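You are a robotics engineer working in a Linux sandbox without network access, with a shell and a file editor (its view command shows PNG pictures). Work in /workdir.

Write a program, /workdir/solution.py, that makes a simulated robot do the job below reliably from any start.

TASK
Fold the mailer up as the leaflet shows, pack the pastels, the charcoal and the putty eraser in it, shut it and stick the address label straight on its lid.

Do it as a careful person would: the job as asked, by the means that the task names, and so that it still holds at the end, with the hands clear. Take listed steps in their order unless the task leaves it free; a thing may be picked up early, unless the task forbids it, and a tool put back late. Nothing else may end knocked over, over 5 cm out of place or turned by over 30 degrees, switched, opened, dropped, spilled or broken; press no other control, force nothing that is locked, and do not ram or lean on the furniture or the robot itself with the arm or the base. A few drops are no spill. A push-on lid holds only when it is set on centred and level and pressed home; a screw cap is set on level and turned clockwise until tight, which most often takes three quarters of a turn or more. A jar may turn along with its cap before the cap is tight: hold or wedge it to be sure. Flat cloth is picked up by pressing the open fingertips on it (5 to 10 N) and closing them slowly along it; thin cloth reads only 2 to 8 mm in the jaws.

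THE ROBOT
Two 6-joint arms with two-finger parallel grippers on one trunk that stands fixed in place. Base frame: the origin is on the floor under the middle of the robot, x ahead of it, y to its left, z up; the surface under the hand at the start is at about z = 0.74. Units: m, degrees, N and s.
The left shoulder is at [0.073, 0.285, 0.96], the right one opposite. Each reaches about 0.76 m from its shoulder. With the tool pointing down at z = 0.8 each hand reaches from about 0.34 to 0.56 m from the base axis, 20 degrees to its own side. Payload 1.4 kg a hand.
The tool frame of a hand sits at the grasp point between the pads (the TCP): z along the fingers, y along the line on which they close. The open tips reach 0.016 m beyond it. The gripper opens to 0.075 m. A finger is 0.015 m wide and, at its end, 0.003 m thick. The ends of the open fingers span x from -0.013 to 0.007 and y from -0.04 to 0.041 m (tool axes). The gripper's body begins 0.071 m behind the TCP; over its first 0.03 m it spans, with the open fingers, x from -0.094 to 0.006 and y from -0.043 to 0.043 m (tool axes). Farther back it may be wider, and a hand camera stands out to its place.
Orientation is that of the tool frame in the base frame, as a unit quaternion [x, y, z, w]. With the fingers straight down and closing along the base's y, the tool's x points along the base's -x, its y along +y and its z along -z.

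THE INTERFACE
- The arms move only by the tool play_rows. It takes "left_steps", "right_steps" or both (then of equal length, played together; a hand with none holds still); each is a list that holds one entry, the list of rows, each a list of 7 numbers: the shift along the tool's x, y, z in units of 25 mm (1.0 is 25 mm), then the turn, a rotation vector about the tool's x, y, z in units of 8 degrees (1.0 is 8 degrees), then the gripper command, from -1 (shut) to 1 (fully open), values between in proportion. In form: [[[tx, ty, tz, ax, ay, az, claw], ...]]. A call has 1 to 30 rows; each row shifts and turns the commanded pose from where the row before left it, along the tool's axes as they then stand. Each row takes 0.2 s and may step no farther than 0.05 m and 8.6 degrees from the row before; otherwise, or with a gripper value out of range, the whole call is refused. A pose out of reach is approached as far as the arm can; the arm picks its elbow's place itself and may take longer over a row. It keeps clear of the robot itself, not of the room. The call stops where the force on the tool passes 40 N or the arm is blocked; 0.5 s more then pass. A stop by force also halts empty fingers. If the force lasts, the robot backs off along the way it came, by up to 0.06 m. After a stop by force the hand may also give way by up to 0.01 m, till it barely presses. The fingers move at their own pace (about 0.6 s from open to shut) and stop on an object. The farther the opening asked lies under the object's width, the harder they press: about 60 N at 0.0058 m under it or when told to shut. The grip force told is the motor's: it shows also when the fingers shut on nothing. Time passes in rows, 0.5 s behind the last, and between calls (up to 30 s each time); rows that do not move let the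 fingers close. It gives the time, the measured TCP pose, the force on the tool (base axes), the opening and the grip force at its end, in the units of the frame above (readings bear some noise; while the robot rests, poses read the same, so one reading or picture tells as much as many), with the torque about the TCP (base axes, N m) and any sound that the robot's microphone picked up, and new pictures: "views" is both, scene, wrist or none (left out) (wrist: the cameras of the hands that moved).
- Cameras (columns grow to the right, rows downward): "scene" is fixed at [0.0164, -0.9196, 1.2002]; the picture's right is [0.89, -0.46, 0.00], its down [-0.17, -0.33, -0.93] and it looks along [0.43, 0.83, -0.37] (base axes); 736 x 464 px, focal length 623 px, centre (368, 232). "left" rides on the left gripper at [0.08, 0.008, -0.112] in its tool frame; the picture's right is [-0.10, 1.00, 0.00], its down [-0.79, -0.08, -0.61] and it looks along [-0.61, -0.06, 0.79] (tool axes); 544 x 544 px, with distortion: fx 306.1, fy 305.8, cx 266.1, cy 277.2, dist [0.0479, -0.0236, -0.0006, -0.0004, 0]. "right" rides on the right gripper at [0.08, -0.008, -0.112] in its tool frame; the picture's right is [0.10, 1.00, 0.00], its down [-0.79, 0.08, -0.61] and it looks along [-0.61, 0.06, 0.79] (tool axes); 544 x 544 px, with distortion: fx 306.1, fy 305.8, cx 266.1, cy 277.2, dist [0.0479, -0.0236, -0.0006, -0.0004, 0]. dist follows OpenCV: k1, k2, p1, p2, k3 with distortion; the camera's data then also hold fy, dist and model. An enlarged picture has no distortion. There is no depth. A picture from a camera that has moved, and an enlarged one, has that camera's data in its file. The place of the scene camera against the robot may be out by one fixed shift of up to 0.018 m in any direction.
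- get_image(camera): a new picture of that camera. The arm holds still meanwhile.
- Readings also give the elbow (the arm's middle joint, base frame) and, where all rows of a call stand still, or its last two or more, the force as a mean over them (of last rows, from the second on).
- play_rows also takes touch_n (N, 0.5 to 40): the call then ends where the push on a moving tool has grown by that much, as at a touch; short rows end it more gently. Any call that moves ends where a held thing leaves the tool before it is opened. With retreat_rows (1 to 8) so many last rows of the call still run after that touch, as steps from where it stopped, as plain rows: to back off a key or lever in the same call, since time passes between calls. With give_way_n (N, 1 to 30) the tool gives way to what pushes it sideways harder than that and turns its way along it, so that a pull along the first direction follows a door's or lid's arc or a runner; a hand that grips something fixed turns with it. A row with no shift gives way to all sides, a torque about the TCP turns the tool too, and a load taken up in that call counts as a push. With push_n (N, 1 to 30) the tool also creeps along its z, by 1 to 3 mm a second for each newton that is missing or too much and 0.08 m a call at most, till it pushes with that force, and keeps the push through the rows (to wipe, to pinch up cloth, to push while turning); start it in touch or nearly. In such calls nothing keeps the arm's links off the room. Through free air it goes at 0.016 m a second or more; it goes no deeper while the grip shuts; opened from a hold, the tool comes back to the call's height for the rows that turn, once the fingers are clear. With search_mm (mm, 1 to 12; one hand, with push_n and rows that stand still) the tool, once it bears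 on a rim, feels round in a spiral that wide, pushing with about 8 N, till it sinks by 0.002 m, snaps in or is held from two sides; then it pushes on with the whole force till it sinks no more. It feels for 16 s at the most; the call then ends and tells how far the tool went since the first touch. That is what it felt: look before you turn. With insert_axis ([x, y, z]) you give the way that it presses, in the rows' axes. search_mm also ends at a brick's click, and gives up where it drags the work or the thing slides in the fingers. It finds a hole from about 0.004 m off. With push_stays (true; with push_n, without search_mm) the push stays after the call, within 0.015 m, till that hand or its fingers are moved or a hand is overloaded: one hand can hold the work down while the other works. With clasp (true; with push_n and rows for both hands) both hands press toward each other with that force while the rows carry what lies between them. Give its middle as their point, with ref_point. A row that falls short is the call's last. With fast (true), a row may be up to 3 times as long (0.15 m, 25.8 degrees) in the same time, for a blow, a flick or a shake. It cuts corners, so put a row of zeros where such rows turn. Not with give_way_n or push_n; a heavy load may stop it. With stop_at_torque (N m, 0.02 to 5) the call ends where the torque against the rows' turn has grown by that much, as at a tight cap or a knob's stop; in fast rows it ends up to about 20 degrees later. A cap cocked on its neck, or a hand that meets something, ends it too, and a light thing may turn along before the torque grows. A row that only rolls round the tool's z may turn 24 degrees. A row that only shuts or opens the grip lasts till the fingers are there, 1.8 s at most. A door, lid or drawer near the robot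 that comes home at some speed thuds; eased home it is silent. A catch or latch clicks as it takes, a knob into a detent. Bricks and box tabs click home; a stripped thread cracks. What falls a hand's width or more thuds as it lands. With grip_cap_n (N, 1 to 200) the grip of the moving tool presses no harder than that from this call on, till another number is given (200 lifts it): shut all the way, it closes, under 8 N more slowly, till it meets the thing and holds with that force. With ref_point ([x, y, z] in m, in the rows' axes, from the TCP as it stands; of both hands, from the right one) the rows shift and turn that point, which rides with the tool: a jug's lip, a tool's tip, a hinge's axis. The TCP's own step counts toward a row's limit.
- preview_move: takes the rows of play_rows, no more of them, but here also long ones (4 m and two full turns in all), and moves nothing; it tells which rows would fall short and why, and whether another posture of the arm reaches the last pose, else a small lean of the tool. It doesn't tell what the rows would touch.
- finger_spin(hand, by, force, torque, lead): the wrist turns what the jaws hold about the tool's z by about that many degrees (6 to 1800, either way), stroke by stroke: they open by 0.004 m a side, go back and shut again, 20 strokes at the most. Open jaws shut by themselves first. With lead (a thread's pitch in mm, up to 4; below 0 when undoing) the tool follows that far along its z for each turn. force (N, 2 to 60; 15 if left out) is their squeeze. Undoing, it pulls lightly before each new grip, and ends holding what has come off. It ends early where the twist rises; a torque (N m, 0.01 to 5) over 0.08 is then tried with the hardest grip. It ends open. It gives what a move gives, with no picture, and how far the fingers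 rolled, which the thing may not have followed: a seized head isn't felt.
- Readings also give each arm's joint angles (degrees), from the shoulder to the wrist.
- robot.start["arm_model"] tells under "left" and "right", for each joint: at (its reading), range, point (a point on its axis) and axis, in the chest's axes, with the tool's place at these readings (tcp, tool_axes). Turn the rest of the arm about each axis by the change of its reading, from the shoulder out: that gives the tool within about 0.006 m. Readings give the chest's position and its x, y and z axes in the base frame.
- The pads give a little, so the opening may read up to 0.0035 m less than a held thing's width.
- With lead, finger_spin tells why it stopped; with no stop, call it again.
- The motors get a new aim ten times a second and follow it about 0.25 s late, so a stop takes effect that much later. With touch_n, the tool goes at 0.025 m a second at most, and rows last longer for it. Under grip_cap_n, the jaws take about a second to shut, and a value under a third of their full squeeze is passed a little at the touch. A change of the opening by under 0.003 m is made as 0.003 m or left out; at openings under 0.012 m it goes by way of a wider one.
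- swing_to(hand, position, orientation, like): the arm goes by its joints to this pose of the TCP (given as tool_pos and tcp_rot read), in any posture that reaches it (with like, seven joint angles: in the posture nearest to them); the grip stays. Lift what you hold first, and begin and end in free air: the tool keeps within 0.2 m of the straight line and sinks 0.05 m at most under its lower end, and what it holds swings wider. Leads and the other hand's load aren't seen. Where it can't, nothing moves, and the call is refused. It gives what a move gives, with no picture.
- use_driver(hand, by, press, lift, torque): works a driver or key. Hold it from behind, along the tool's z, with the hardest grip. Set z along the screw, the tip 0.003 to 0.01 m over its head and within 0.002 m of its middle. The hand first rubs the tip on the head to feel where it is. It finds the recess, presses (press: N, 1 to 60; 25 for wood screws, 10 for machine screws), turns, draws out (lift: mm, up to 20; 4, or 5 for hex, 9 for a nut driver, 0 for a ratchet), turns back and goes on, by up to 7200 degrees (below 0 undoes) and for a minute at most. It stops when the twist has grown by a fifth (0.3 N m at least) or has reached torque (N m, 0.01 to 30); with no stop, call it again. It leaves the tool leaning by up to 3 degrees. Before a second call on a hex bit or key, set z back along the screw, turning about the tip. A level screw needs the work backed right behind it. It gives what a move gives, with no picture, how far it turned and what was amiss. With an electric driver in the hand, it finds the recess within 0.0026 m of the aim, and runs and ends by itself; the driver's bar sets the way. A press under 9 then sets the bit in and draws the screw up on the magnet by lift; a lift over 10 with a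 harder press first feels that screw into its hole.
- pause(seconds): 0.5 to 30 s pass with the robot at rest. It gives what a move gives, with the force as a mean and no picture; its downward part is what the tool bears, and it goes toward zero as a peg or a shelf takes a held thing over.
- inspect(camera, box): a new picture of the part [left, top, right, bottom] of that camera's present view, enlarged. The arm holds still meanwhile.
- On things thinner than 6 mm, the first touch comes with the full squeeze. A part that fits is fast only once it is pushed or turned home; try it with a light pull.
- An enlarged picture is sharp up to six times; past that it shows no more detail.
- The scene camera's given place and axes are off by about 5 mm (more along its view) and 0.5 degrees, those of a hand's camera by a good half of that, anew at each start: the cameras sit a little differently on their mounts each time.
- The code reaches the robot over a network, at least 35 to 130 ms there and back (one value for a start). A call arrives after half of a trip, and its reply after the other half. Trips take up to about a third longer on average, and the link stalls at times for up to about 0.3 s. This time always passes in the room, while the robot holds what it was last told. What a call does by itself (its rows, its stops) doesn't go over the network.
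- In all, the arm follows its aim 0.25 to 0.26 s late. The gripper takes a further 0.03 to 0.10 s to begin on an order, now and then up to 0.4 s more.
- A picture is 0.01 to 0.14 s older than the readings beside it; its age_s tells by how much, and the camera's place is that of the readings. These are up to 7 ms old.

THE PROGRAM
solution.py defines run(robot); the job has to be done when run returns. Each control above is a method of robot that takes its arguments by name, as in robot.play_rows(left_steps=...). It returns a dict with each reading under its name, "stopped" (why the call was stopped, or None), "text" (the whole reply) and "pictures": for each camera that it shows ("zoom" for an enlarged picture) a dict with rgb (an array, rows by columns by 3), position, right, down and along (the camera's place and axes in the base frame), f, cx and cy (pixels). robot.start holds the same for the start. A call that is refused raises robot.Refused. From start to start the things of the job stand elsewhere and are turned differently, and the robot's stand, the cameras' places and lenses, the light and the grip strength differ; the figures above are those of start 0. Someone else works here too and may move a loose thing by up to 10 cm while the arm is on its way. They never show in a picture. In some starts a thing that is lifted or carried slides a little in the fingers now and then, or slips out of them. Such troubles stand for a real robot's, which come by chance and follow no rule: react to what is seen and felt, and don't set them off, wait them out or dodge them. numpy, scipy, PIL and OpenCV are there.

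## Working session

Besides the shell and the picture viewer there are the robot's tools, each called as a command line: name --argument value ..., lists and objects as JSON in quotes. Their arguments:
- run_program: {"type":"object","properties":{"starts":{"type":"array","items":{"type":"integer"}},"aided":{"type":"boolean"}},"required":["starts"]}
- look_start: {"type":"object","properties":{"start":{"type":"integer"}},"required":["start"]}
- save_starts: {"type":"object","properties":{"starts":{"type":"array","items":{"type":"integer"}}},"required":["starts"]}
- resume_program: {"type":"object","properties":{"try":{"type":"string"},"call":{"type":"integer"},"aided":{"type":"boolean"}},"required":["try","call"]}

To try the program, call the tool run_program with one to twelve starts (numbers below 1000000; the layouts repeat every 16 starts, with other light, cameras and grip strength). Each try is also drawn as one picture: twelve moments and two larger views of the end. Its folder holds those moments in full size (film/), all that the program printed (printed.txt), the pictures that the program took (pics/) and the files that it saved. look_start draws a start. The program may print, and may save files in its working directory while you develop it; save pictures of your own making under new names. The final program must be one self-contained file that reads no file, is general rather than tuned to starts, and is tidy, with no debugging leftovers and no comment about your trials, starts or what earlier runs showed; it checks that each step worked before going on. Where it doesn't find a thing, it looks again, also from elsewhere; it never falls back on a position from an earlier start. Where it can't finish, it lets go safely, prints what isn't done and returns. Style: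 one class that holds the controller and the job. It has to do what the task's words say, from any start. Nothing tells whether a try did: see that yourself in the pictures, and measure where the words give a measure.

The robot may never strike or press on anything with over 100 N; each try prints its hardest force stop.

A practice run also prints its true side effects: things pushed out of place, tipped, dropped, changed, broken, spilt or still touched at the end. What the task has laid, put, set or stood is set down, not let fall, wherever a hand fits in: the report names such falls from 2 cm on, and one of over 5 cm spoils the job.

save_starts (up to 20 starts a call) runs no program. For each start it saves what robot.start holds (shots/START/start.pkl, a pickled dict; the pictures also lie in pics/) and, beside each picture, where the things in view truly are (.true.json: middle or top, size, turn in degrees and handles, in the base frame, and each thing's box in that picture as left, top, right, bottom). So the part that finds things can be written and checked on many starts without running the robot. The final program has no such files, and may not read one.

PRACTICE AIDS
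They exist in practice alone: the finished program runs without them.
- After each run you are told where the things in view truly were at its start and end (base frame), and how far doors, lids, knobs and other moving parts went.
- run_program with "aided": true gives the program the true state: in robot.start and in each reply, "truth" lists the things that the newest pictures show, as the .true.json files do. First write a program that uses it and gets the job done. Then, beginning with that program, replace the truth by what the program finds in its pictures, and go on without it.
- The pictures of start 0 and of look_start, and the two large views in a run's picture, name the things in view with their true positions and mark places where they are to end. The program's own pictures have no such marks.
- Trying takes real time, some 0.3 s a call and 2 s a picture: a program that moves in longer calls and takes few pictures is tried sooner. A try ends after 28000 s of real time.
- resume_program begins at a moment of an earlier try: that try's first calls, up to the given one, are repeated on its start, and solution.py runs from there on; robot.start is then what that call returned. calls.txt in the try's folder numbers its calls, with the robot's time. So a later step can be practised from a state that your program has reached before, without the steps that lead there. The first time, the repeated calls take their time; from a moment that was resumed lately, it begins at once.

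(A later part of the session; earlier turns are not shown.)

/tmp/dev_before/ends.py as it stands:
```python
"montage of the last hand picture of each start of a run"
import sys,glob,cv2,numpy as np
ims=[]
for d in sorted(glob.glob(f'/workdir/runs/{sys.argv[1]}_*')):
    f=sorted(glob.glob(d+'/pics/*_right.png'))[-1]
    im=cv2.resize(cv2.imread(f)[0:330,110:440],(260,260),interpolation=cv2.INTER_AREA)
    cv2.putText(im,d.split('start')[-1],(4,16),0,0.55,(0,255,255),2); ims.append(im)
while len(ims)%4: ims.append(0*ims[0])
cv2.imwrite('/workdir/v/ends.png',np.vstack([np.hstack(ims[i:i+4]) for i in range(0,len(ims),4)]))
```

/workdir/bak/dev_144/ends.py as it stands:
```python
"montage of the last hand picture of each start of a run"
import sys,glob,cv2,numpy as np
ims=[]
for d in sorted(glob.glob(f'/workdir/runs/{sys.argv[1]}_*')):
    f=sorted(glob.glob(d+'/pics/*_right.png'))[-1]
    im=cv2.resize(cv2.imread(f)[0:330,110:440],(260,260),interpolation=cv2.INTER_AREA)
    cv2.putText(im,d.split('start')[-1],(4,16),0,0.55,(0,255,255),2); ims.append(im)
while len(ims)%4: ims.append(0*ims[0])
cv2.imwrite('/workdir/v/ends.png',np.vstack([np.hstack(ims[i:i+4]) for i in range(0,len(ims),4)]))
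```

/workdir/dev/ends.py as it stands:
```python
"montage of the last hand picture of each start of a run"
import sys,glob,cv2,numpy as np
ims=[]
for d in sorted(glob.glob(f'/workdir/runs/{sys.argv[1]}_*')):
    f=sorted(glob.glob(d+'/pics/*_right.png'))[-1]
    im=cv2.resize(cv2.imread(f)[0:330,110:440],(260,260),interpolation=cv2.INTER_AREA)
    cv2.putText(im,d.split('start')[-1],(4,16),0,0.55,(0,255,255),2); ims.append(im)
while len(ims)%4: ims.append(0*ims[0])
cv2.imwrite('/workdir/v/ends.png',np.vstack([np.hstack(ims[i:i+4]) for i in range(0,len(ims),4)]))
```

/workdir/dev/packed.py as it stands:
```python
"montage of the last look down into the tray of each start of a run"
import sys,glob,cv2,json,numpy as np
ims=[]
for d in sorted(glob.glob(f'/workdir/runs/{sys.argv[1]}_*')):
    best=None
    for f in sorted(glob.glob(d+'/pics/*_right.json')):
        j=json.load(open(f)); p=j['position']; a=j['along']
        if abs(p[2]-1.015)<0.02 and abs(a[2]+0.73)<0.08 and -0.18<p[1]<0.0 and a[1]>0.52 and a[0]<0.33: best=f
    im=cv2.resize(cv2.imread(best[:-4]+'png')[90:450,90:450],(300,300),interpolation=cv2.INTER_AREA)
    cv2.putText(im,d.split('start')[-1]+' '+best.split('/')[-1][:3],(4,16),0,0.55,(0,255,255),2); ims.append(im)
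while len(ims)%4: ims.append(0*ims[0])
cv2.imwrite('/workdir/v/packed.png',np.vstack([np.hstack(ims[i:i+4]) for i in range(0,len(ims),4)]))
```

run_program --starts '[220,221,222,223,236,237,238,239]'

```text
start 220: the program ran to its end; ended at 1450 s after 653 calls; force stops 0; side effects: none; picture: runs/145_start220/film.png
truly, at the start (base frame, m): mailer middle [0.253, 0.022, 0.741], turned -96.0 degrees; pastels middle [0.37, -0.406, 0.757], turned -90.0 degrees; mailer inside top [0.257, 0.021, 0.743], turned -96.0 degrees; charcoal middle [0.295, -0.401, 0.756], turned -96.0 degrees; putty eraser middle [0.231, -0.408, 0.756], turned -85.0 degrees; label middle [0.298, 0.38, 0.815], turned -90.0 degrees; mailer back wall middle [0.347, 0.013, 0.741], turned to -0.0 degrees (shut 90.0, open 0.0); mailer front wall middle [0.159, 0.031, 0.741], turned to -0.0 degrees (shut 90.0, open 0.0); mailer left outer wall middle [0.266, 0.155, 0.741], turned to -0.0 degrees (shut 90.0, open 0.0); mailer left back ear middle [0.357, 0.134, 0.741], turned to 0.0 degrees (shut 90.0, open 0.0); mailer right outer wall middle [0.24, -0.112, 0.741], turned to -0.0 degrees (shut 90.0, open 0.0); mailer right back ear middle [0.334, -0.108, 0.741], turned to 0.0 degrees (shut 90.0, open 0.0); picking board middle [0.305, -0.402, 0.744], turned -93.0 degrees; mailer left front ear middle [0.172, 0.152, 0.741], turned to -0.0 degrees (shut 90.0, open 0.0); mailer lid middle [0.439, 0.004, 0.741], turned to -0.0 degrees (shut 90.0, open 0.0); mailer left wall top middle [0.269, 0.194, 0.741], turned to 0.0 degrees (shut 90.0, open 0.0)
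truly, at the end (base frame, m): label middle [0.399, 0.046, 0.812], turned -103.0 degrees; label feeder middle [0.324, 0.38, 0.777], turned -90.0 degrees; picking board middle [0.305, -0.402, 0.744], turned -93.0 degrees; mailer left wall top middle [0.415, 0.138, 0.813], turned to 85.1 degrees (shut 90.0, open 0.0); mailer left front ear middle [0.383, 0.145, 0.776], turned to 89.5 degrees (shut 90.0, open 0.0); mailer left outer wall middle [0.415, 0.141, 0.777], turned to 89.6 degrees (shut 90.0, open 0.0); mailer left lid wing middle [0.414, 0.13, 0.784], turned to 89.2 degrees (shut 90.0, open 0.0); mailer leaflet middle [0.583, -0.333, 0.873], turned -91.0 degrees; mailer left inner wall middle [0.414, 0.134, 0.778], turned to 94.3 degrees (shut 90.0, open 0.0); folded orange t-shirt middle [0.322, 0.585, 0.771], turned -89.0 degrees; folded orange t-shirt middle [0.331, 0.578, 0.75], turned -91.0 degrees; mailer right wall top middle [0.371, -0.047, 0.813], turned to 88.3 degrees (shut 90.0, open 0.0); mailer front wall middle [0.335, 0.059, 0.777], turned to 89.4 degrees (shut 90.0, open 0.0); mailer lid middle [0.393, 0.045, 0.81], turned to 91.5 degrees (shut 90.0, open 0.0); mailer right outer wall middle [0.37, -0.051, 0.777], turned to 89.6 degrees (shut 90.0, open 0.0); mailer right lid wing middle [0.374, -0.039, 0.784], turned to 91.2 degrees (shut 90.0, open 0.0)
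truly, parts that move: mailer back wall turns from 90 (shut) to 0 (open) degrees: -0 at the start, -0 to 146.5 on the way, 90.8 at the end; mailer front wall turns from 90 (shut) to 0 (open) degrees: -0 at the start, -0 to 154.8 on the way, 89.4 at the end; mailer left outer wall turns from 90 (shut) to 0 (open) degrees: -0 at the start, -0.7 to 90.2 on the way, 89.6 at the end; mailer left back ear turns from 90 (shut) to 0 (open) degrees: 0 at the start, -11.4 to 142.1 on the way, 89.5 at the end; mailer right outer wall turns from 90 (shut) to 0 (open) degrees: -0 at the start, -0 to 90.3 on the way, 89.6 at the end; mailer right back ear turns from 90 (shut) to 0 (open) degrees: 0 at the start, -24.6 to 143.5 on the way, 89.5 at the end; mailer left front ear turns from 90 (shut) to 0 (open) degrees: -0 at the start, -57.5 to 144.9 on the way, 89.5 at the end; mailer lid turns from 90 (shut) to 0 (open) degrees: -0 at the start, -43.3 to 91.5 on the way, 91.5 at the end
The mailer is folded, packed, shut and labelled.

start 221: the program ran to its end; ended at 1365 s after 584 calls; force stops 0; side effects: none; picture: runs/145_start221/film.png
truly, at the start (base frame, m): mailer middle [0.376, 0.023, 0.741], turned -99.0 degrees; pastels middle [0.502, -0.299, 0.757], turned -73.0 degrees; mailer inside top [0.38, 0.023, 0.743], turned -99.0 degrees; charcoal middle [0.429, -0.317, 0.756], turned -79.0 degrees; putty eraser middle [0.369, -0.342, 0.756], turned -68.0 degrees; label middle [0.398, 0.38, 0.815], turned -90.0 degrees; mailer front wall middle [0.283, 0.038, 0.741], turned to 0.0 degrees (shut 90.0, open 0.0); mailer left front ear middle [0.303, 0.158, 0.741], turned to -0.0 degrees (shut 90.0, open 0.0); mailer left outer wall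 middle [0.397, 0.156, 0.741], turned to -0.0 degrees (shut 90.0, open 0.0); mailer left wall top middle [0.403, 0.194, 0.741], turned to 0.0 degrees (shut 90.0, open 0.0); mailer back wall middle [0.469, 0.008, 0.741], turned to -0.0 degrees (shut 90.0, open 0.0); mailer right front ear middle [0.265, -0.082, 0.741], turned to -0.0 degrees (shut 90.0, open 0.0); mailer left back ear middle [0.487, 0.129, 0.741], turned to 0.0 degrees (shut 90.0, open 0.0); mailer left inner wall middle [0.409, 0.232, 0.741], turned to 0.0 degrees (shut 90.0, open 0.0); mailer right outer wall middle [0.355, -0.109, 0.741], turned to -0.0 degrees (shut 90.0, open 0.0); mailer right back ear middle [0.449, -0.111, 0.741], turned to 0.0 degrees (shut 90.0, open 0.0)
truly, at the end (base frame, m): label middle [0.38, 0.031, 0.812], turned -102.0 degrees; label feeder middle [0.424, 0.38, 0.777], turned -90.0 degrees; picking board middle [0.439, -0.315, 0.744], turned -76.0 degrees; mailer left wall top middle [0.399, 0.134, 0.813], turned to 89.1 degrees (shut 90.0, open 0.0); mailer left inner wall middle [0.399, 0.131, 0.778], turned to 90.3 degrees (shut 90.0, open 0.0); mailer right wall top middle [0.364, -0.053, 0.813], turned to 88.6 degrees (shut 90.0, open 0.0); folded orange t-shirt middle [0.422, 0.585, 0.771], turned -89.0 degrees; folded orange t-shirt middle [0.431, 0.578, 0.75], turned -91.0 degrees; mailer right outer wall middle [0.363, -0.056, 0.777], turned to 89.6 degrees (shut 90.0, open 0.0); mailer lid middle [0.382, 0.041, 0.81], turned to 91.5 degrees (shut 90.0, open 0.0); mailer front wall middle [0.323, 0.052, 0.777], turned to 89.4 degrees (shut 90.0, open 0.0); mailer right lid wing middle [0.367, -0.045, 0.784], turned to 90.1 degrees (shut 90.0, open 0.0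); mailer leaflet middle [0.679, -0.335, 0.873], turned -90.0 degrees; mailer back wall middle [0.439, 0.03, 0.777], turned to 90.8 degrees (shut 90.0, open 0.0)
truly, parts that move: mailer front wall turns from 90 (shut) to 0 (open) degrees: 0 at the start, 0 to 152.9 on the way, 89.4 at the end; mailer left front ear turns from 90 (shut) to 0 (open) degrees: -0 at the start, -51.1 to 147.9 on the way, 89.5 at the end; mailer left outer wall turns from 90 (shut) to 0 (open) degrees: -0 at the start, -0.8 to 90.2 on the way, 89.6 at the end; mailer left wall top turns from 90 (shut) to 0 (open) degrees: 0 at the start, -0.1 to 99.2 on the way, 89.1 at the end; mailer back wall turns from 90 (shut) to 0 (open) degrees: -0 at the start, -0 to 146.7 on the way, 90.8 at the end; mailer right front ear turns from 90 (shut) to 0 (open) degrees: -0 at the start, -51.1 to 144.9 on the way, 89.5 at the end; mailer left back ear turns from 90 (shut) to 0 (open) degrees: 0 at the start, -11.9 to 141.9 on the way, 89.5 at the end; mailer left inner wall turns from 90 (shut) to 0 (open) degrees: 0 at the start, 0 to 105.1 on the way, 90.3 at the end
The mailer is folded, packed, shut and labelled.

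start 222: the program ran to its end; ended at 1341 s after 571 calls; force stops 1, the hardest at 40 N; side effects: none; picture: runs/145_start222/film.png
truly, at the start (base frame, m): mailer middle [0.439, 0.079, 0.741], turned -71.0 degrees; pastels middle [0.515, -0.298, 0.757], turned -102.0 degrees; mailer inside top [0.443, 0.08, 0.743], turned -71.0 degrees; charcoal middle [0.442, -0.278, 0.756], turned -108.0 degrees; putty eraser middle [0.378, -0.271, 0.756], turned -97.0 degrees; label middle [0.448, 0.43, 0.815], turned -90.0 degrees; mailer left front ear middle [0.311, 0.162, 0.741], turned to -0.0 degrees (shut 90.0, open 0.0); mailer front wall middle [0.35, 0.047, 0.741], turned to 0.0 degrees (shut 90.0, open 0.0); mailer left outer wall middle [0.395, 0.205, 0.741], turned to -0.0 degrees (shut 90.0, open 0.0); mailer right front ear middle [0.391, -0.067, 0.741], turned to -0.0 degrees (shut 90.0, open 0.0); mailer left wall top middle [0.382, 0.242, 0.741], turned to 0.0 degrees (shut 90.0, open 0.0); picking board middle [0.452, -0.281, 0.744], turned -105.0 degrees; mailer left inner wall middle [0.369, 0.278, 0.741], turned to 0.0 degrees (shut 90.0, open 0.0); mailer right inner wall middle [0.509, -0.12, 0.741], turned to 0.0 degrees (shut 90.0, open 0.0); mailer right wall top middle [0.496, -0.084, 0.741], turned to 0.0 degrees (shut 90.0, open 0.0); mailer right outer wall middle [0.483, -0.048, 0.741], turned to -0.0 degrees (shut 90.0, open 0.0)
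truly, at the end (base frame, m): label middle [0.388, 0.027, 0.812], turned -102.0 degrees; picking board middle [0.452, -0.281, 0.744], turned -105.0 degrees; label feeder middle [0.474, 0.43, 0.777], turned -90.0 degrees; mailer left wall top middle [0.408, 0.128, 0.813], turned to 86.9 degrees (shut 90.0, open 0.0); mailer left inner wall middle [0.408, 0.124, 0.778], turned to 92.5 degrees (shut 90.0, open 0.0); mailer right wall top middle [0.368, -0.058, 0.813], turned to 89.2 degrees (shut 90.0, open 0.0); mailer right outer wall middle [0.367, -0.062, 0.777], turned to 89.6 degrees (shut 90.0, open 0.0); mailer right lid wing middle [0.371, -0.051, 0.784], turned to 89.2 degrees (shut 90.0, open 0.0); mailer front wall middle [0.33, 0.047, 0.777], turned to 89.4 degrees (shut 90.0, open 0.0); mailer lid middle [0.389, 0.035, 0.81], turned to 91.5 degrees (shut 90.0, open 0.0); folded orange t-shirt middle [0.472, 0.635, 0.771], turned -89.0 degrees; mailer back wall middle [0.445, 0.022, 0.777], turned to 90.8 degrees (shut 90.0, open 0.0); folded orange t-shirt middle [0.481, 0.628, 0.75], turned -91.0 degrees; mailer leaflet middle [0.729, -0.285, 0.873], turned -90.0 degrees
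truly, parts that move: mailer left front ear turns from 90 (shut) to 0 (open) degrees: -0 at the start, -36.7 to 148.1 on the way, 89.5 at the end; mailer front wall turns from 90 (shut) to 0 (open) degrees: 0 at the start, 0 to 149.1 on the way, 89.4 at the end; mailer left outer wall turns from 90 (shut) to 0 (open) degrees: -0 at the start, -0.3 to 90.3 on the way, 89.6 at the end; mailer right front ear turns from 90 (shut) to 0 (open) degrees: -0 at the start, -36.7 to 139.2 on the way, 89.5 at the end; mailer left wall top turns from 90 (shut) to 0 (open) degrees: 0 at the start, 0 to 99.3 on the way, 86.9 at the end; mailer left inner wall turns from 90 (shut) to 0 (open) degrees: 0 at the start, 0 to 110.6 on the way, 92.5 at the end; mailer right inner wall turns from 90 (shut) to 0 (open) degrees: 0 at the start, 0 to 106.1 on the way, 90.3 at the end; mailer right wall top turns from 90 (shut) to 0 (open) degrees: 0 at the start, 0 to 99.3 on the way, 89.2 at the end
Trouble: stopped in row 13 (left hand): the force on the tool passed its limit at 40 N (the readings are from after the stop); the commanded pose is now the measured one
The mailer is folded, packed, shut and labelled.

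start 223: the program ran to its end; ended at 1478 s after 633 calls; force stops 0; side effects: none; picture: runs/145_start223/film.png
truly, at the start (base frame, m): mailer middle [0.332, 0.062, 0.741], turned -100.0 degrees; pastels middle [0.384, -0.338, 0.757], turned -84.0 degrees; mailer inside top [0.336, 0.062, 0.743], turned -100.0 degrees; charcoal middle [0.309, -0.342, 0.756], turned -90.0 degrees; putty eraser middle [0.245, -0.356, 0.756], turned -79.0 degrees; label middle [0.298, 0.38, 0.815], turned -90.0 degrees; mailer right inner wall middle [0.294, -0.145, 0.741], turned to 0.0 degrees (shut 90.0, open 0.0); mailer right wall top middle [0.301, -0.108, 0.741], turned to 0.0 degrees (shut 90.0, open 0.0); picking board middle [0.319, -0.342, 0.744], turned -87.0 degrees; mailer right outer wall middle [0.308, -0.069, 0.741], turned to -0.0 degrees (shut 90.0, open 0.0); mailer front wall middle [0.24, 0.08, 0.741], turned to 0.0 degrees (shut 90.0, open 0.0); mailer right back ear middle [0.402, -0.074, 0.741], turned to 0.0 degrees (shut 90.0, open 0.0); mailer right front ear middle [0.219, -0.04, 0.741], turned to -0.0 degrees (shut 90.0, open 0.0); mailer leaflet middle [0.579, -0.335, 0.873], turned -90.0 degrees; mailer left front ear middle [0.263, 0.199, 0.741], turned to -0.0 degrees (shut 90.0, open 0.0); mailer right lid wing middle [0.496, -0.083, 0.741], turned to 0.0 degrees (shut 90.0, open 0.0)
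truly, at the end (base frame, m): mailer middle [0.402, 0.038, 0.741], turned -103.0 degrees; label middle [0.402, 0.033, 0.812], turned -103.0 degrees; label feeder middle [0.324, 0.38, 0.777], turned -90.0 degrees; picking board middle [0.319, -0.342, 0.744], turned -87.0 degrees; mailer left wall top middle [0.424, 0.13, 0.813], turned to 87.6 degrees (shut 90.0, open 0.0); mailer left front ear middle [0.392, 0.138, 0.776], turned to 89.5 degrees (shut 90.0, open 0.0); mailer leaflet middle [0.582, -0.334, 0.873], turned -91.0 degrees; mailer left outer wall middle [0.425, 0.134, 0.777], turned to 89.6 degrees (shut 90.0, open 0.0); mailer left lid wing middle [0.424, 0.122, 0.784], turned to 89.9 degrees (shut 90.0, open 0.0); mailer left inner wall middle [0.423, 0.127, 0.778], turned to 91.8 degrees (shut 90.0, open 0.0); folded orange t-shirt middle [0.322, 0.585, 0.771], turned -89.0 degrees; folded orange t-shirt middle [0.331, 0.578, 0.75], turned -91.0 degrees; mailer right wall top middle [0.38, -0.055, 0.813], turned to 89.7 degrees (shut 90.0, open 0.0); mailer front wall middle [0.344, 0.051, 0.777], turned to 89.4 degrees (shut 90.0, open 0.0); mailer right outer wall middle [0.379, -0.058, 0.777], turned to 89.6 degrees (shut 90.0, open 0.0); mailer lid middle [0.403, 0.038, 0.81], turned to 91.5 degrees (shut 90.0, open 0.0)
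truly, parts that move: mailer right inner wall turns from 90 (shut) to 0 (open) degrees: 0 at the start, 0 to 107.7 on the way, 89.7 at the end; mailer right wall top turns from 90 (shut) to 0 (open) degrees: 0 at the start, -0.1 to 98 on the way, 89.7 at the end; mailer right outer wall turns from 90 (shut) to 0 (open) degrees: -0 at the start, -0 to 89.9 on the way, 89.6 at the end; mailer front wall turns from 90 (shut) to 0 (open) degrees: 0 at the start, 0 to 152.6 on the way, 89.4 at the end; mailer right back ear turns from 90 (shut) to 0 (open) degrees: 0 at the start, -24.3 to 145.5 on the way, 89.5 at the end; mailer right front ear turns from 90 (shut) to 0 (open) degrees: -0 at the start, -50.2 to 142.2 on the way, 89.5 at the end; mailer left front ear turns from 90 (shut) to 0 (open) degrees: -0 at the start, -50.2 to 147 on the way, 89.5 at the end; mailer right lid wing turns from 90 (shut) to 0 (open) degrees: 0 at the start, -1.8 to 152.5 on the way, 89.3 at the end
The mailer is folded, packed, shut and labelled.

start 236: the program ran to its end; ended at 1393 s after 618 calls; force stops 0; side effects: none; picture: runs/145_start236/film.png
truly, at the start (base frame, m): mailer middle [0.253, 0.022, 0.741], turned -96.0 degrees; pastels middle [0.37, -0.406, 0.757], turned -90.0 degrees; mailer inside top [0.257, 0.021, 0.743], turned -96.0 degrees; charcoal middle [0.295, -0.401, 0.756], turned -96.0 degrees; putty eraser middle [0.231, -0.408, 0.756], turned -85.0 degrees; label middle [0.298, 0.38, 0.815], turned -90.0 degrees; mailer back wall middle [0.347, 0.013, 0.741], turned to -0.0 degrees (shut 90.0, open 0.0); mailer right outer wall middle [0.24, -0.112, 0.741], turned to -0.0 degrees (shut 90.0, open 0.0); mailer right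 inner wall middle [0.232, -0.188, 0.741], turned to 0.0 degrees (shut 90.0, open 0.0); mailer front wall middle [0.159, 0.031, 0.741], turned to -0.0 degrees (shut 90.0, open 0.0); picking board middle [0.305, -0.402, 0.744], turned -93.0 degrees; mailer right back ear middle [0.334, -0.108, 0.741], turned to 0.0 degrees (shut 90.0, open 0.0); mailer right wall top middle [0.236, -0.15, 0.741], turned to 0.0 degrees (shut 90.0, open 0.0); mailer right front ear middle [0.148, -0.09, 0.741], turned to -0.0 degrees (shut 90.0, open 0.0); mailer left outer wall middle [0.266, 0.155, 0.741], turned to -0.0 degrees (shut 90.0, open 0.0); mailer left back ear middle [0.357, 0.134, 0.741], turned to 0.0 degrees (shut 90.0, open 0.0)
truly, at the end (base frame, m): mailer middle [0.391, 0.045, 0.741], turned -102.0 degrees; label middle [0.395, 0.038, 0.812], turned -102.0 degrees; label feeder middle [0.324, 0.38, 0.777], turned -90.0 degrees; picking board middle [0.305, -0.402, 0.744], turned -93.0 degrees; mailer left wall top middle [0.41, 0.138, 0.813], turned to 85.2 degrees (shut 90.0, open 0.0); mailer left front ear middle [0.378, 0.145, 0.776], turned to 89.5 degrees (shut 90.0, open 0.0); mailer left outer wall middle [0.411, 0.142, 0.777], turned to 89.6 degrees (shut 90.0, open 0.0); mailer left lid wing middle [0.41, 0.13, 0.784], turned to 89.9 degrees (shut 90.0, open 0.0); mailer left inner wall middle [0.41, 0.135, 0.778], turned to 94.2 degrees (shut 90.0, open 0.0); mailer leaflet middle [0.586, -0.333, 0.873], turned -92.0 degrees; folded orange t-shirt middle [0.322, 0.585, 0.771], turned -89.0 degrees; folded orange t-shirt middle [0.331, 0.578, 0.75], turned -91.0 degrees; mailer right wall top middle [0.372, -0.048, 0.813], turned to 88.9 degrees (shut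 90.0, open 0.0); mailer front wall middle [0.333, 0.057, 0.777], turned to 89.4 degrees (shut 90.0, open 0.0); mailer lid middle [0.392, 0.045, 0.81], turned to 91.5 degrees (shut 90.0, open 0.0); mailer right outer wall middle [0.371, -0.051, 0.777], turned to 89.6 degrees (shut 90.0, open 0.0)
truly, parts that move: mailer back wall turns from 90 (shut) to 0 (open) degrees: -0 at the start, -0 to 145.9 on the way, 90.8 at the end; mailer right outer wall turns from 90 (shut) to 0 (open) degrees: -0 at the start, -0 to 90.3 on the way, 89.6 at the end; mailer right inner wall turns from 90 (shut) to 0 (open) degrees: 0 at the start, 0 to 109.7 on the way, 90.6 at the end; mailer front wall turns from 90 (shut) to 0 (open) degrees: -0 at the start, -0 to 154.9 on the way, 89.4 at the end; mailer right back ear turns from 90 (shut) to 0 (open) degrees: 0 at the start, -22.9 to 145.3 on the way, 89.5 at the end; mailer right wall top turns from 90 (shut) to 0 (open) degrees: 0 at the start, -0.3 to 99.2 on the way, 88.9 at the end; mailer right front ear turns from 90 (shut) to 0 (open) degrees: -0 at the start, -57.9 to 145.4 on the way, 89.5 at the end; mailer left outer wall turns from 90 (shut) to 0 (open) degrees: -0 at the start, -0.1 to 90.3 on the way, 89.6 at the end
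The mailer is folded, packed, shut and labelled.

start 237: the program ran to its end; ended at 1358 s after 591 calls; force stops 0; side effects: none; picture: runs/145_start237/film.png
truly, at the start (base frame, m): mailer middle [0.376, 0.023, 0.741], turned -99.0 degrees; pastels middle [0.502, -0.299, 0.757], turned -73.0 degrees; mailer inside top [0.38, 0.023, 0.743], turned -99.0 degrees; charcoal middle [0.429, -0.317, 0.756], turned -79.0 degrees; putty eraser middle [0.369, -0.342, 0.756], turned -68.0 degrees; label middle [0.398, 0.38, 0.815], turned -90.0 degrees; mailer left front ear middle [0.303, 0.158, 0.741], turned to -0.0 degrees (shut 90.0, open 0.0); mailer front wall middle [0.283, 0.038, 0.741], turned to 0.0 degrees (shut 90.0, open 0.0); mailer left outer wall middle [0.397, 0.156, 0.741], turned to -0.0 degrees (shut 90.0, open 0.0); mailer left wall top middle [0.403, 0.194, 0.741], turned to 0.0 degrees (shut 90.0, open 0.0); mailer left inner wall middle [0.409, 0.232, 0.741], turned to 0.0 degrees (shut 90.0, open 0.0); mailer left back ear middle [0.487, 0.129, 0.741], turned to 0.0 degrees (shut 90.0, open 0.0); mailer back wall middle [0.469, 0.008, 0.741], turned to -0.0 degrees (shut 90.0, open 0.0); mailer right front ear middle [0.265, -0.082, 0.741], turned to -0.0 degrees (shut 90.0, open 0.0); mailer right outer wall middle [0.355, -0.109, 0.741], turned to -0.0 degrees (shut 90.0, open 0.0); mailer right back ear middle [0.449, -0.111, 0.741], turned to 0.0 degrees (shut 90.0, open 0.0)
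truly, at the end (base frame, m): label middle [0.383, 0.039, 0.812], turned -103.0 degrees; label feeder middle [0.424, 0.38, 0.777], turned -90.0 degrees; picking board middle [0.439, -0.315, 0.744], turned -76.0 degrees; mailer left wall top middle [0.404, 0.138, 0.813], turned to 88.0 degrees (shut 90.0, open 0.0); mailer left inner wall middle [0.403, 0.134, 0.778], turned to 91.5 degrees (shut 90.0, open 0.0); folded orange t-shirt middle [0.422, 0.585, 0.771], turned -89.0 degrees; mailer right wall top middle [0.365, -0.049, 0.813], turned to 87.5 degrees (shut 90.0, open 0.0); mailer lid middle [0.385, 0.044, 0.81], turned to 91.5 degrees (shut 90.0, open 0.0); mailer front wall middle [0.326, 0.057, 0.777], turned to 89.4 degrees (shut 90.0, open 0.0); folded orange t-shirt middle [0.431, 0.578, 0.75], turned -91.0 degrees; mailer right outer wall middle [0.364, -0.052, 0.777], turned to 89.6 degrees (shut 90.0, open 0.0); mailer right lid wing middle [0.368, -0.041, 0.784], turned to 90.7 degrees (shut 90.0, open 0.0); mailer back wall middle [0.441, 0.032, 0.777], turned to 90.8 degrees (shut 90.0, open 0.0); mailer leaflet middle [0.69, -0.34, 0.873], turned -93.0 degrees
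truly, parts that move: mailer left front ear turns from 90 (shut) to 0 (open) degrees: -0 at the start, -48.2 to 147.3 on the way, 89.5 at the end; mailer front wall turns from 90 (shut) to 0 (open) degrees: 0 at the start, 0 to 152.1 on the way, 89.4 at the end; mailer left outer wall turns from 90 (shut) to 0 (open) degrees: -0 at the start, -0.2 to 90.3 on the way, 89.6 at the end; mailer left wall top turns from 90 (shut) to 0 (open) degrees: 0 at the start, -0.3 to 99.3 on the way, 88 at the end; mailer left inner wall turns from 90 (shut) to 0 (open) degrees: 0 at the start, 0 to 109.3 on the way, 91.5 at the end; mailer left back ear turns from 90 (shut) to 0 (open) degrees: 0 at the start, -10.2 to 141.9 on the way, 89.5 at the end; mailer back wall turns from 90 (shut) to 0 (open) degrees: -0 at the start, -0 to 145.8 on the way, 90.8 at the end; mailer right front ear turns from 90 (shut) to 0 (open) degrees: -0 at the start, -48.2 to 141.7 on the way, 89.5 at the end
The mailer is folded, packed, shut and labelled.

start 238: the program ran to its end; ended at 1335 s after 589 calls; force stops 0; side effects: none; picture: runs/145_start238/film.png
truly, at the start (base frame, m): mailer middle [0.439, 0.079, 0.741], turned -71.0 degrees; pastels middle [0.515, -0.298, 0.757], turned -102.0 degrees; mailer inside top [0.443, 0.08, 0.743], turned -71.0 degrees; charcoal middle [0.442, -0.278, 0.756], turned -108.0 degrees; putty eraser middle [0.378, -0.271, 0.756], turned -97.0 degrees; label middle [0.448, 0.43, 0.815], turned -90.0 degrees; mailer right front ear middle [0.391, -0.067, 0.741], turned to -0.0 degrees (shut 90.0, open 0.0); picking board middle [0.452, -0.281, 0.744], turned -105.0 degrees; mailer right inner wall middle [0.509, -0.12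, 0.741], turned to 0.0 degrees (shut 90.0, open 0.0); mailer right wall top middle [0.496, -0.084, 0.741], turned to 0.0 degrees (shut 90.0, open 0.0); mailer right outer wall middle [0.483, -0.048, 0.741], turned to -0.0 degrees (shut 90.0, open 0.0); label feeder middle [0.474, 0.43, 0.777], turned -90.0 degrees; mailer front wall middle [0.35, 0.047, 0.741], turned to 0.0 degrees (shut 90.0, open 0.0); mailer left inner wall middle [0.369, 0.278, 0.741], turned to 0.0 degrees (shut 90.0, open 0.0); mailer left wall top middle [0.382, 0.242, 0.741], turned to 0.0 degrees (shut 90.0, open 0.0); mailer right back ear middle [0.567, -0.005, 0.741], turned to 0.0 degrees (shut 90.0, open 0.0)
truly, at the end (base frame, m): label middle [0.388, 0.03, 0.812], turned -103.0 degrees; picking board middle [0.452, -0.281, 0.744], turned -105.0 degrees; label feeder middle [0.474, 0.43, 0.777], turned -90.0 degrees; mailer left wall top middle [0.412, 0.131, 0.813], turned to 87.8 degrees (shut 90.0, open 0.0); mailer left inner wall middle [0.411, 0.127, 0.778], turned to 91.7 degrees (shut 90.0, open 0.0); mailer right wall top middle [0.367, -0.054, 0.813], turned to 88.9 degrees (shut 90.0, open 0.0); mailer right outer wall middle [0.366, -0.058, 0.777], turned to 89.6 degrees (shut 90.0, open 0.0); mailer front wall middle [0.332, 0.052, 0.777], turned to 89.4 degrees (shut 90.0, open 0.0); mailer right lid wing middle [0.371, -0.046, 0.784], turned to 91.1 degrees (shut 90.0, open 0.0); mailer lid middle [0.39, 0.038, 0.81], turned to 91.4 degrees (shut 90.0, open 0.0); folded orange t-shirt middle [0.472, 0.635, 0.771], turned -89.0 degrees; mailer back wall middle [0.446, 0.024, 0.777], turned to 90.9 degrees (shut 90.0, open 0.0); folded orange t-shirt middle [0.481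, 0.628, 0.75], turned -91.0 degrees; mailer leaflet middle [0.729, -0.285, 0.873], turned -90.0 degrees
truly, parts that move: mailer right front ear turns from 90 (shut) to 0 (open) degrees: -0 at the start, -58.7 to 140.4 on the way, 89.5 at the end; mailer right inner wall turns from 90 (shut) to 0 (open) degrees: 0 at the start, 0 to 105.1 on the way, 90.5 at the end; mailer right wall top turns from 90 (shut) to 0 (open) degrees: 0 at the start, -0.1 to 99.2 on the way, 88.9 at the end; mailer right outer wall turns from 90 (shut) to 0 (open) degrees: -0 at the start, -0.1 to 90.2 on the way, 89.6 at the end; mailer front wall turns from 90 (shut) to 0 (open) degrees: 0 at the start, 0 to 155.1 on the way, 89.4 at the end; mailer left inner wall turns from 90 (shut) to 0 (open) degrees: 0 at the start, 0 to 103 on the way, 91.7 at the end; mailer left wall top turns from 90 (shut) to 0 (open) degrees: 0 at the start, 0 to 99.2 on the way, 87.8 at the end; mailer right back ear turns from 90 (shut) to 0 (open) degrees: 0 at the start, -20.9 to 143.5 on the way, 89.5 at the end
The mailer is folded, packed, shut and labelled.

start 239: the program ran to its end; ended at 1407 s after 629 calls; force stops 0; side effects: none; picture: runs/145_start239/film.png
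truly, at the start (base frame, m): mailer middle [0.332, 0.062, 0.741], turned -100.0 degrees; pastels middle [0.384, -0.338, 0.757], turned -84.0 degrees; mailer inside top [0.336, 0.062, 0.743], turned -100.0 degrees; charcoal middle [0.309, -0.342, 0.756], turned -90.0 degrees; putty eraser middle [0.245, -0.356, 0.756], turned -79.0 degrees; label middle [0.298, 0.38, 0.815], turned -90.0 degrees; mailer front wall middle [0.24, 0.08, 0.741], turned to 0.0 degrees (shut 90.0, open 0.0); picking board middle [0.319, -0.342, 0.744], turned -87.0 degrees; mailer left outer wall middle [0.357, 0.194, 0.741], turned to -0.0 degrees (shut 90.0, open 0.0); mailer right inner wall middle [0.294, -0.145, 0.741], turned to 0.0 degrees (shut 90.0, open 0.0); mailer back wall middle [0.425, 0.045, 0.741], turned to -0.0 degrees (shut 90.0, open 0.0); mailer left front ear middle [0.263, 0.199, 0.741], turned to -0.0 degrees (shut 90.0, open 0.0); mailer left back ear middle [0.446, 0.165, 0.741], turned to 0.0 degrees (shut 90.0, open 0.0); mailer left wall top middle [0.364, 0.232, 0.741], turned to 0.0 degrees (shut 90.0, open 0.0); mailer right wall top middle [0.301, -0.108, 0.741], turned to 0.0 degrees (shut 90.0, open 0.0); mailer right outer wall middle [0.308, -0.069, 0.741], turned to -0.0 degrees (shut 90.0, open 0.0)
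truly, at the end (base frame, m): mailer middle [0.396, 0.041, 0.741], turned -103.0 degrees; label middle [0.4, 0.042, 0.812], turned -100.0 degrees; label feeder middle [0.324, 0.38, 0.777], turned -90.0 degrees; picking board middle [0.318, -0.342, 0.744], turned -87.0 degrees; mailer left wall top middle [0.417, 0.134, 0.813], turned to 88.4 degrees (shut 90.0, open 0.0); mailer left front ear middle [0.385, 0.141, 0.776], turned to 89.5 degrees (shut 90.0, open 0.0); mailer left outer wall middle [0.418, 0.137, 0.777], turned to 89.6 degrees (shut 90.0, open 0.0); mailer leaflet middle [0.582, -0.334, 0.873], turned -91.0 degrees; mailer left lid wing middle [0.417, 0.126, 0.784], turned to 90.6 degrees (shut 90.0, open 0.0); mailer left inner wall middle [0.416, 0.13, 0.778], turned to 91.0 degrees (shut 90.0, open 0.0); folded orange t-shirt middle [0.322, 0.585, 0.771], turned -89.0 degrees; folded orange t-shirt middle [0.331, 0.578, 0.75], turned -91.0 degrees; mailer right wall top middle [0.375, -0.052, 0.813], turned to 89.3 degrees (shut 90.0, open 0.0); mailer front wall middle [0.338, 0.054, 0.777], turned to 89.4 degrees (shut 90.0, open 0.0); mailer lid middle [0.397, 0.041, 0.81], turned to 91.5 degrees (shut 90.0, open 0.0); mailer right outer wall middle [0.375, -0.055, 0.777], turned to 89.6 degrees (shut 90.0, open 0.0)
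truly, parts that move: mailer front wall turns from 90 (shut) to 0 (open) degrees: 0 at the start, 0 to 154.5 on the way, 89.4 at the end; mailer left outer wall turns from 90 (shut) to 0 (open) degrees: -0 at the start, -0 to 90.3 on the way, 89.6 at the end; mailer right inner wall turns from 90 (shut) to 0 (open) degrees: 0 at the start, 0 to 106.6 on the way, 90.2 at the end; mailer back wall turns from 90 (shut) to 0 (open) degrees: -0 at the start, -0 to 145 on the way, 90.8 at the end; mailer left front ear turns from 90 (shut) to 0 (open) degrees: -0 at the start, -56.7 to 143.6 on the way, 89.5 at the end; mailer left back ear turns from 90 (shut) to 0 (open) degrees: 0 at the start, -8.8 to 147.7 on the way, 89.5 at the end; mailer left wall top turns from 90 (shut) to 0 (open) degrees: 0 at the start, 0 to 99.1 on the way, 88.4 at the end; mailer right wall top turns from 90 (shut) to 0 (open) degrees: 0 at the start, -0.1 to 99.3 on the way, 89.3 at the end
The mailer is folded, packed, shut and labelled.
```

```bash
cd /workdir && cmp solution.py bak/final_144.py && cmp solution.py runs/145_start239/solution.py && echo same; python3 dev/ends.py 145; python3 dev/packed.py 145; grep -n "don't hold\|has lost the" solution.py | cut -c1-170; sed -n 1767,1831p solution.py
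```

```text
same
1773:        require(top is not None, f"the camera has lost the {name}")
1814:            require(abs(self.gap(h) / MM - width) < 6, f"the fingers don't hold the {name}")
    def take_hold(self, name, top, grip, beyond=0.0):
        """Shuts the fingers on a thing's sides, so far (mm) `beyond` the grip's place, and gives the hand's pose."""
        h, relative = "right", grip.turn @ shifted(grip.pose, (beyond * MM, 0, 0))
        self.glide({h: shifted(top @ grip.turn @ grip.pose, 60 * MM * UP)}, jaws=75)
        self.move({h: shifted(self.goal[h], -32 * MM * UP)}, rest=2)
        top = self.sight(h, name, top, least=0.5, reach=20, swing=12)
        require(top is not None, f"the camera has lost the {name}")
        self.move({h: shifted(top @ relative, 22 * MM * UP)}, jaws=grip.size[1] + 23, rest=1)
        self.settle(h, self.goal[h], within=1.5 * MM, tries=2)
        self.feel_down(h, BOARD)
        self.move({h: shifted(self.goal[h], 3 * MM * UP)})
        self.jaws(h, 0, grip_cap_n=PACKING[name][1], rest=7)
        return top @ relative

    def make_room(self, name, top, grip):
        """Where other goods lie too near a thing for the fingers, slides it away by a free end; gives its top's new pose."""
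        h, (length, width), frame = "right", grip.size, top @ grip.turn @ pose((PACKING[name][0] * MM, 0, 0))
        here = np.clip(top[:2, 3], np.min(GOODS_PLACES, 0), np.max(GOODS_PLACES, 0))
        others = {other: self.search(h, other, [here], top[2, 3], least=0.55, reach=120)
                  for other in list(PACKING)[list(PACKING).index(name) + 1:]}
        rims = np.vstack([np.empty((0, 3))] + [apply(inv(frame) @ T, rim(other)[0]) / MM
                                               for other, T in others.items() if T is not None])

        def room(beyond):
            near = rims[np.abs(rims[:, 0] - beyond + 3) < 15, 1]
            return np.array([np.min(s * near[s * near > 0] - width / 2, initial=48) for s in (-1, 1)])

        if room(0).min() > 19:
            return top
        places = np.linspace(2 - length / 2, length / 2 - 2, 30) - PACKING[name][0]
        self.take_hold(name, top, grip, max(places, key=lambda beyond: min(room(beyond).min(), 20) - abs(beyond) / 100))
        aside = frame[:3, 1] * np.diff(room(0)) / 2 * MM
        self.move({h: shifted(self.goal[h], aside + 2 * MM * UP)}, speed=0.04, rest=1)
        self.jaws(h, width + 9, grip_cap_n=200, rest=2)
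        self.move({h: shifted(self.goal[h], 60 * MM * UP)})
        return shifted(top, aside)

    def put_in(self, name, top):
        """Carries a thing over the mailer's side and sets it on the floor, the hand leaning away from the nearer wall."""
        h, grip, (end, row) = "right", self.grip_for(name, top), PACKING[name][2]
        length, width = grip.size
        place = self.mailer @ pose(np.array([end + length / 2, row, 2 + PRINTS[name].size[2]]) * MM, rx(row / 2.2))
        over = place @ pose(98 * MM * UP) @ grip.pose

        def check_hold():
            if self.gap(h) < 10 * MM:
                self.set_down = None
            require(abs(self.gap(h) / MM - width) < 6, f"the fingers don't hold the {name}")

        around = self.take_hold(name, self.make_room(name, top, grip), grip)
        self.set_down = h, around
        self.move({h: shifted(around, (TABLE + 0.12 - around[2, 3]) * UP)}, speed=0.1)
        check_hold()
        self.glide({h: shifted(over, self.mailer[:3, 0] * (0.28 - (end + length / 2) * MM))})
        check_hold()
        self.move({h: over}, rest=1)
        self.set_down = h, place @ grip.pose
        self.settle(h, over, within=1.5 * MM, tries=2)
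        self.move({h: shifted(self.goal[h], place[:3, 2] * -72 * MM)}, speed=0.1)
        check_hold()
        self.feel_down(h, TABLE + 9 * MM)
        self.jaws(h, width + 9, grip_cap_n=200, rest=2)
        self.set_down = None
        self.move({h: shifted(self.goal[h], place[:3, 2] * 98 * MM)})
```

View /workdir/v/ends.png

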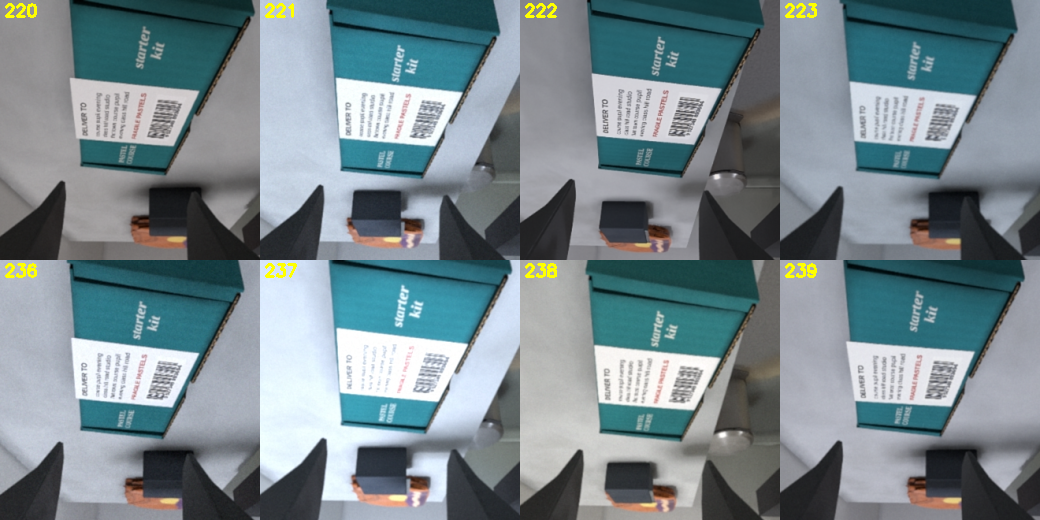

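View /workdir/v/packed.png

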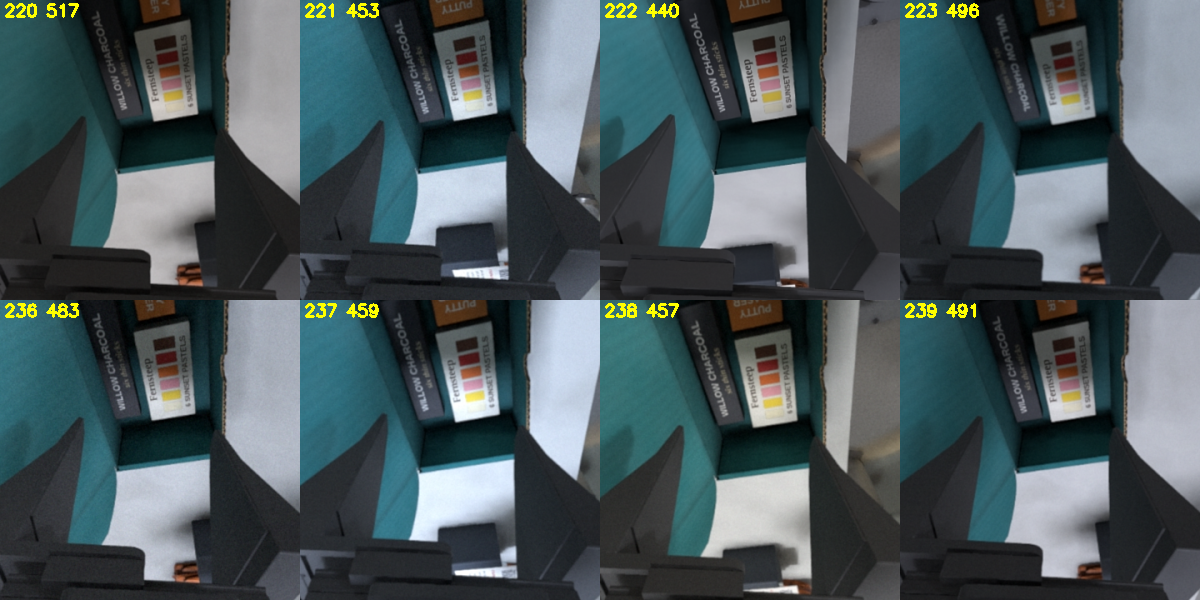

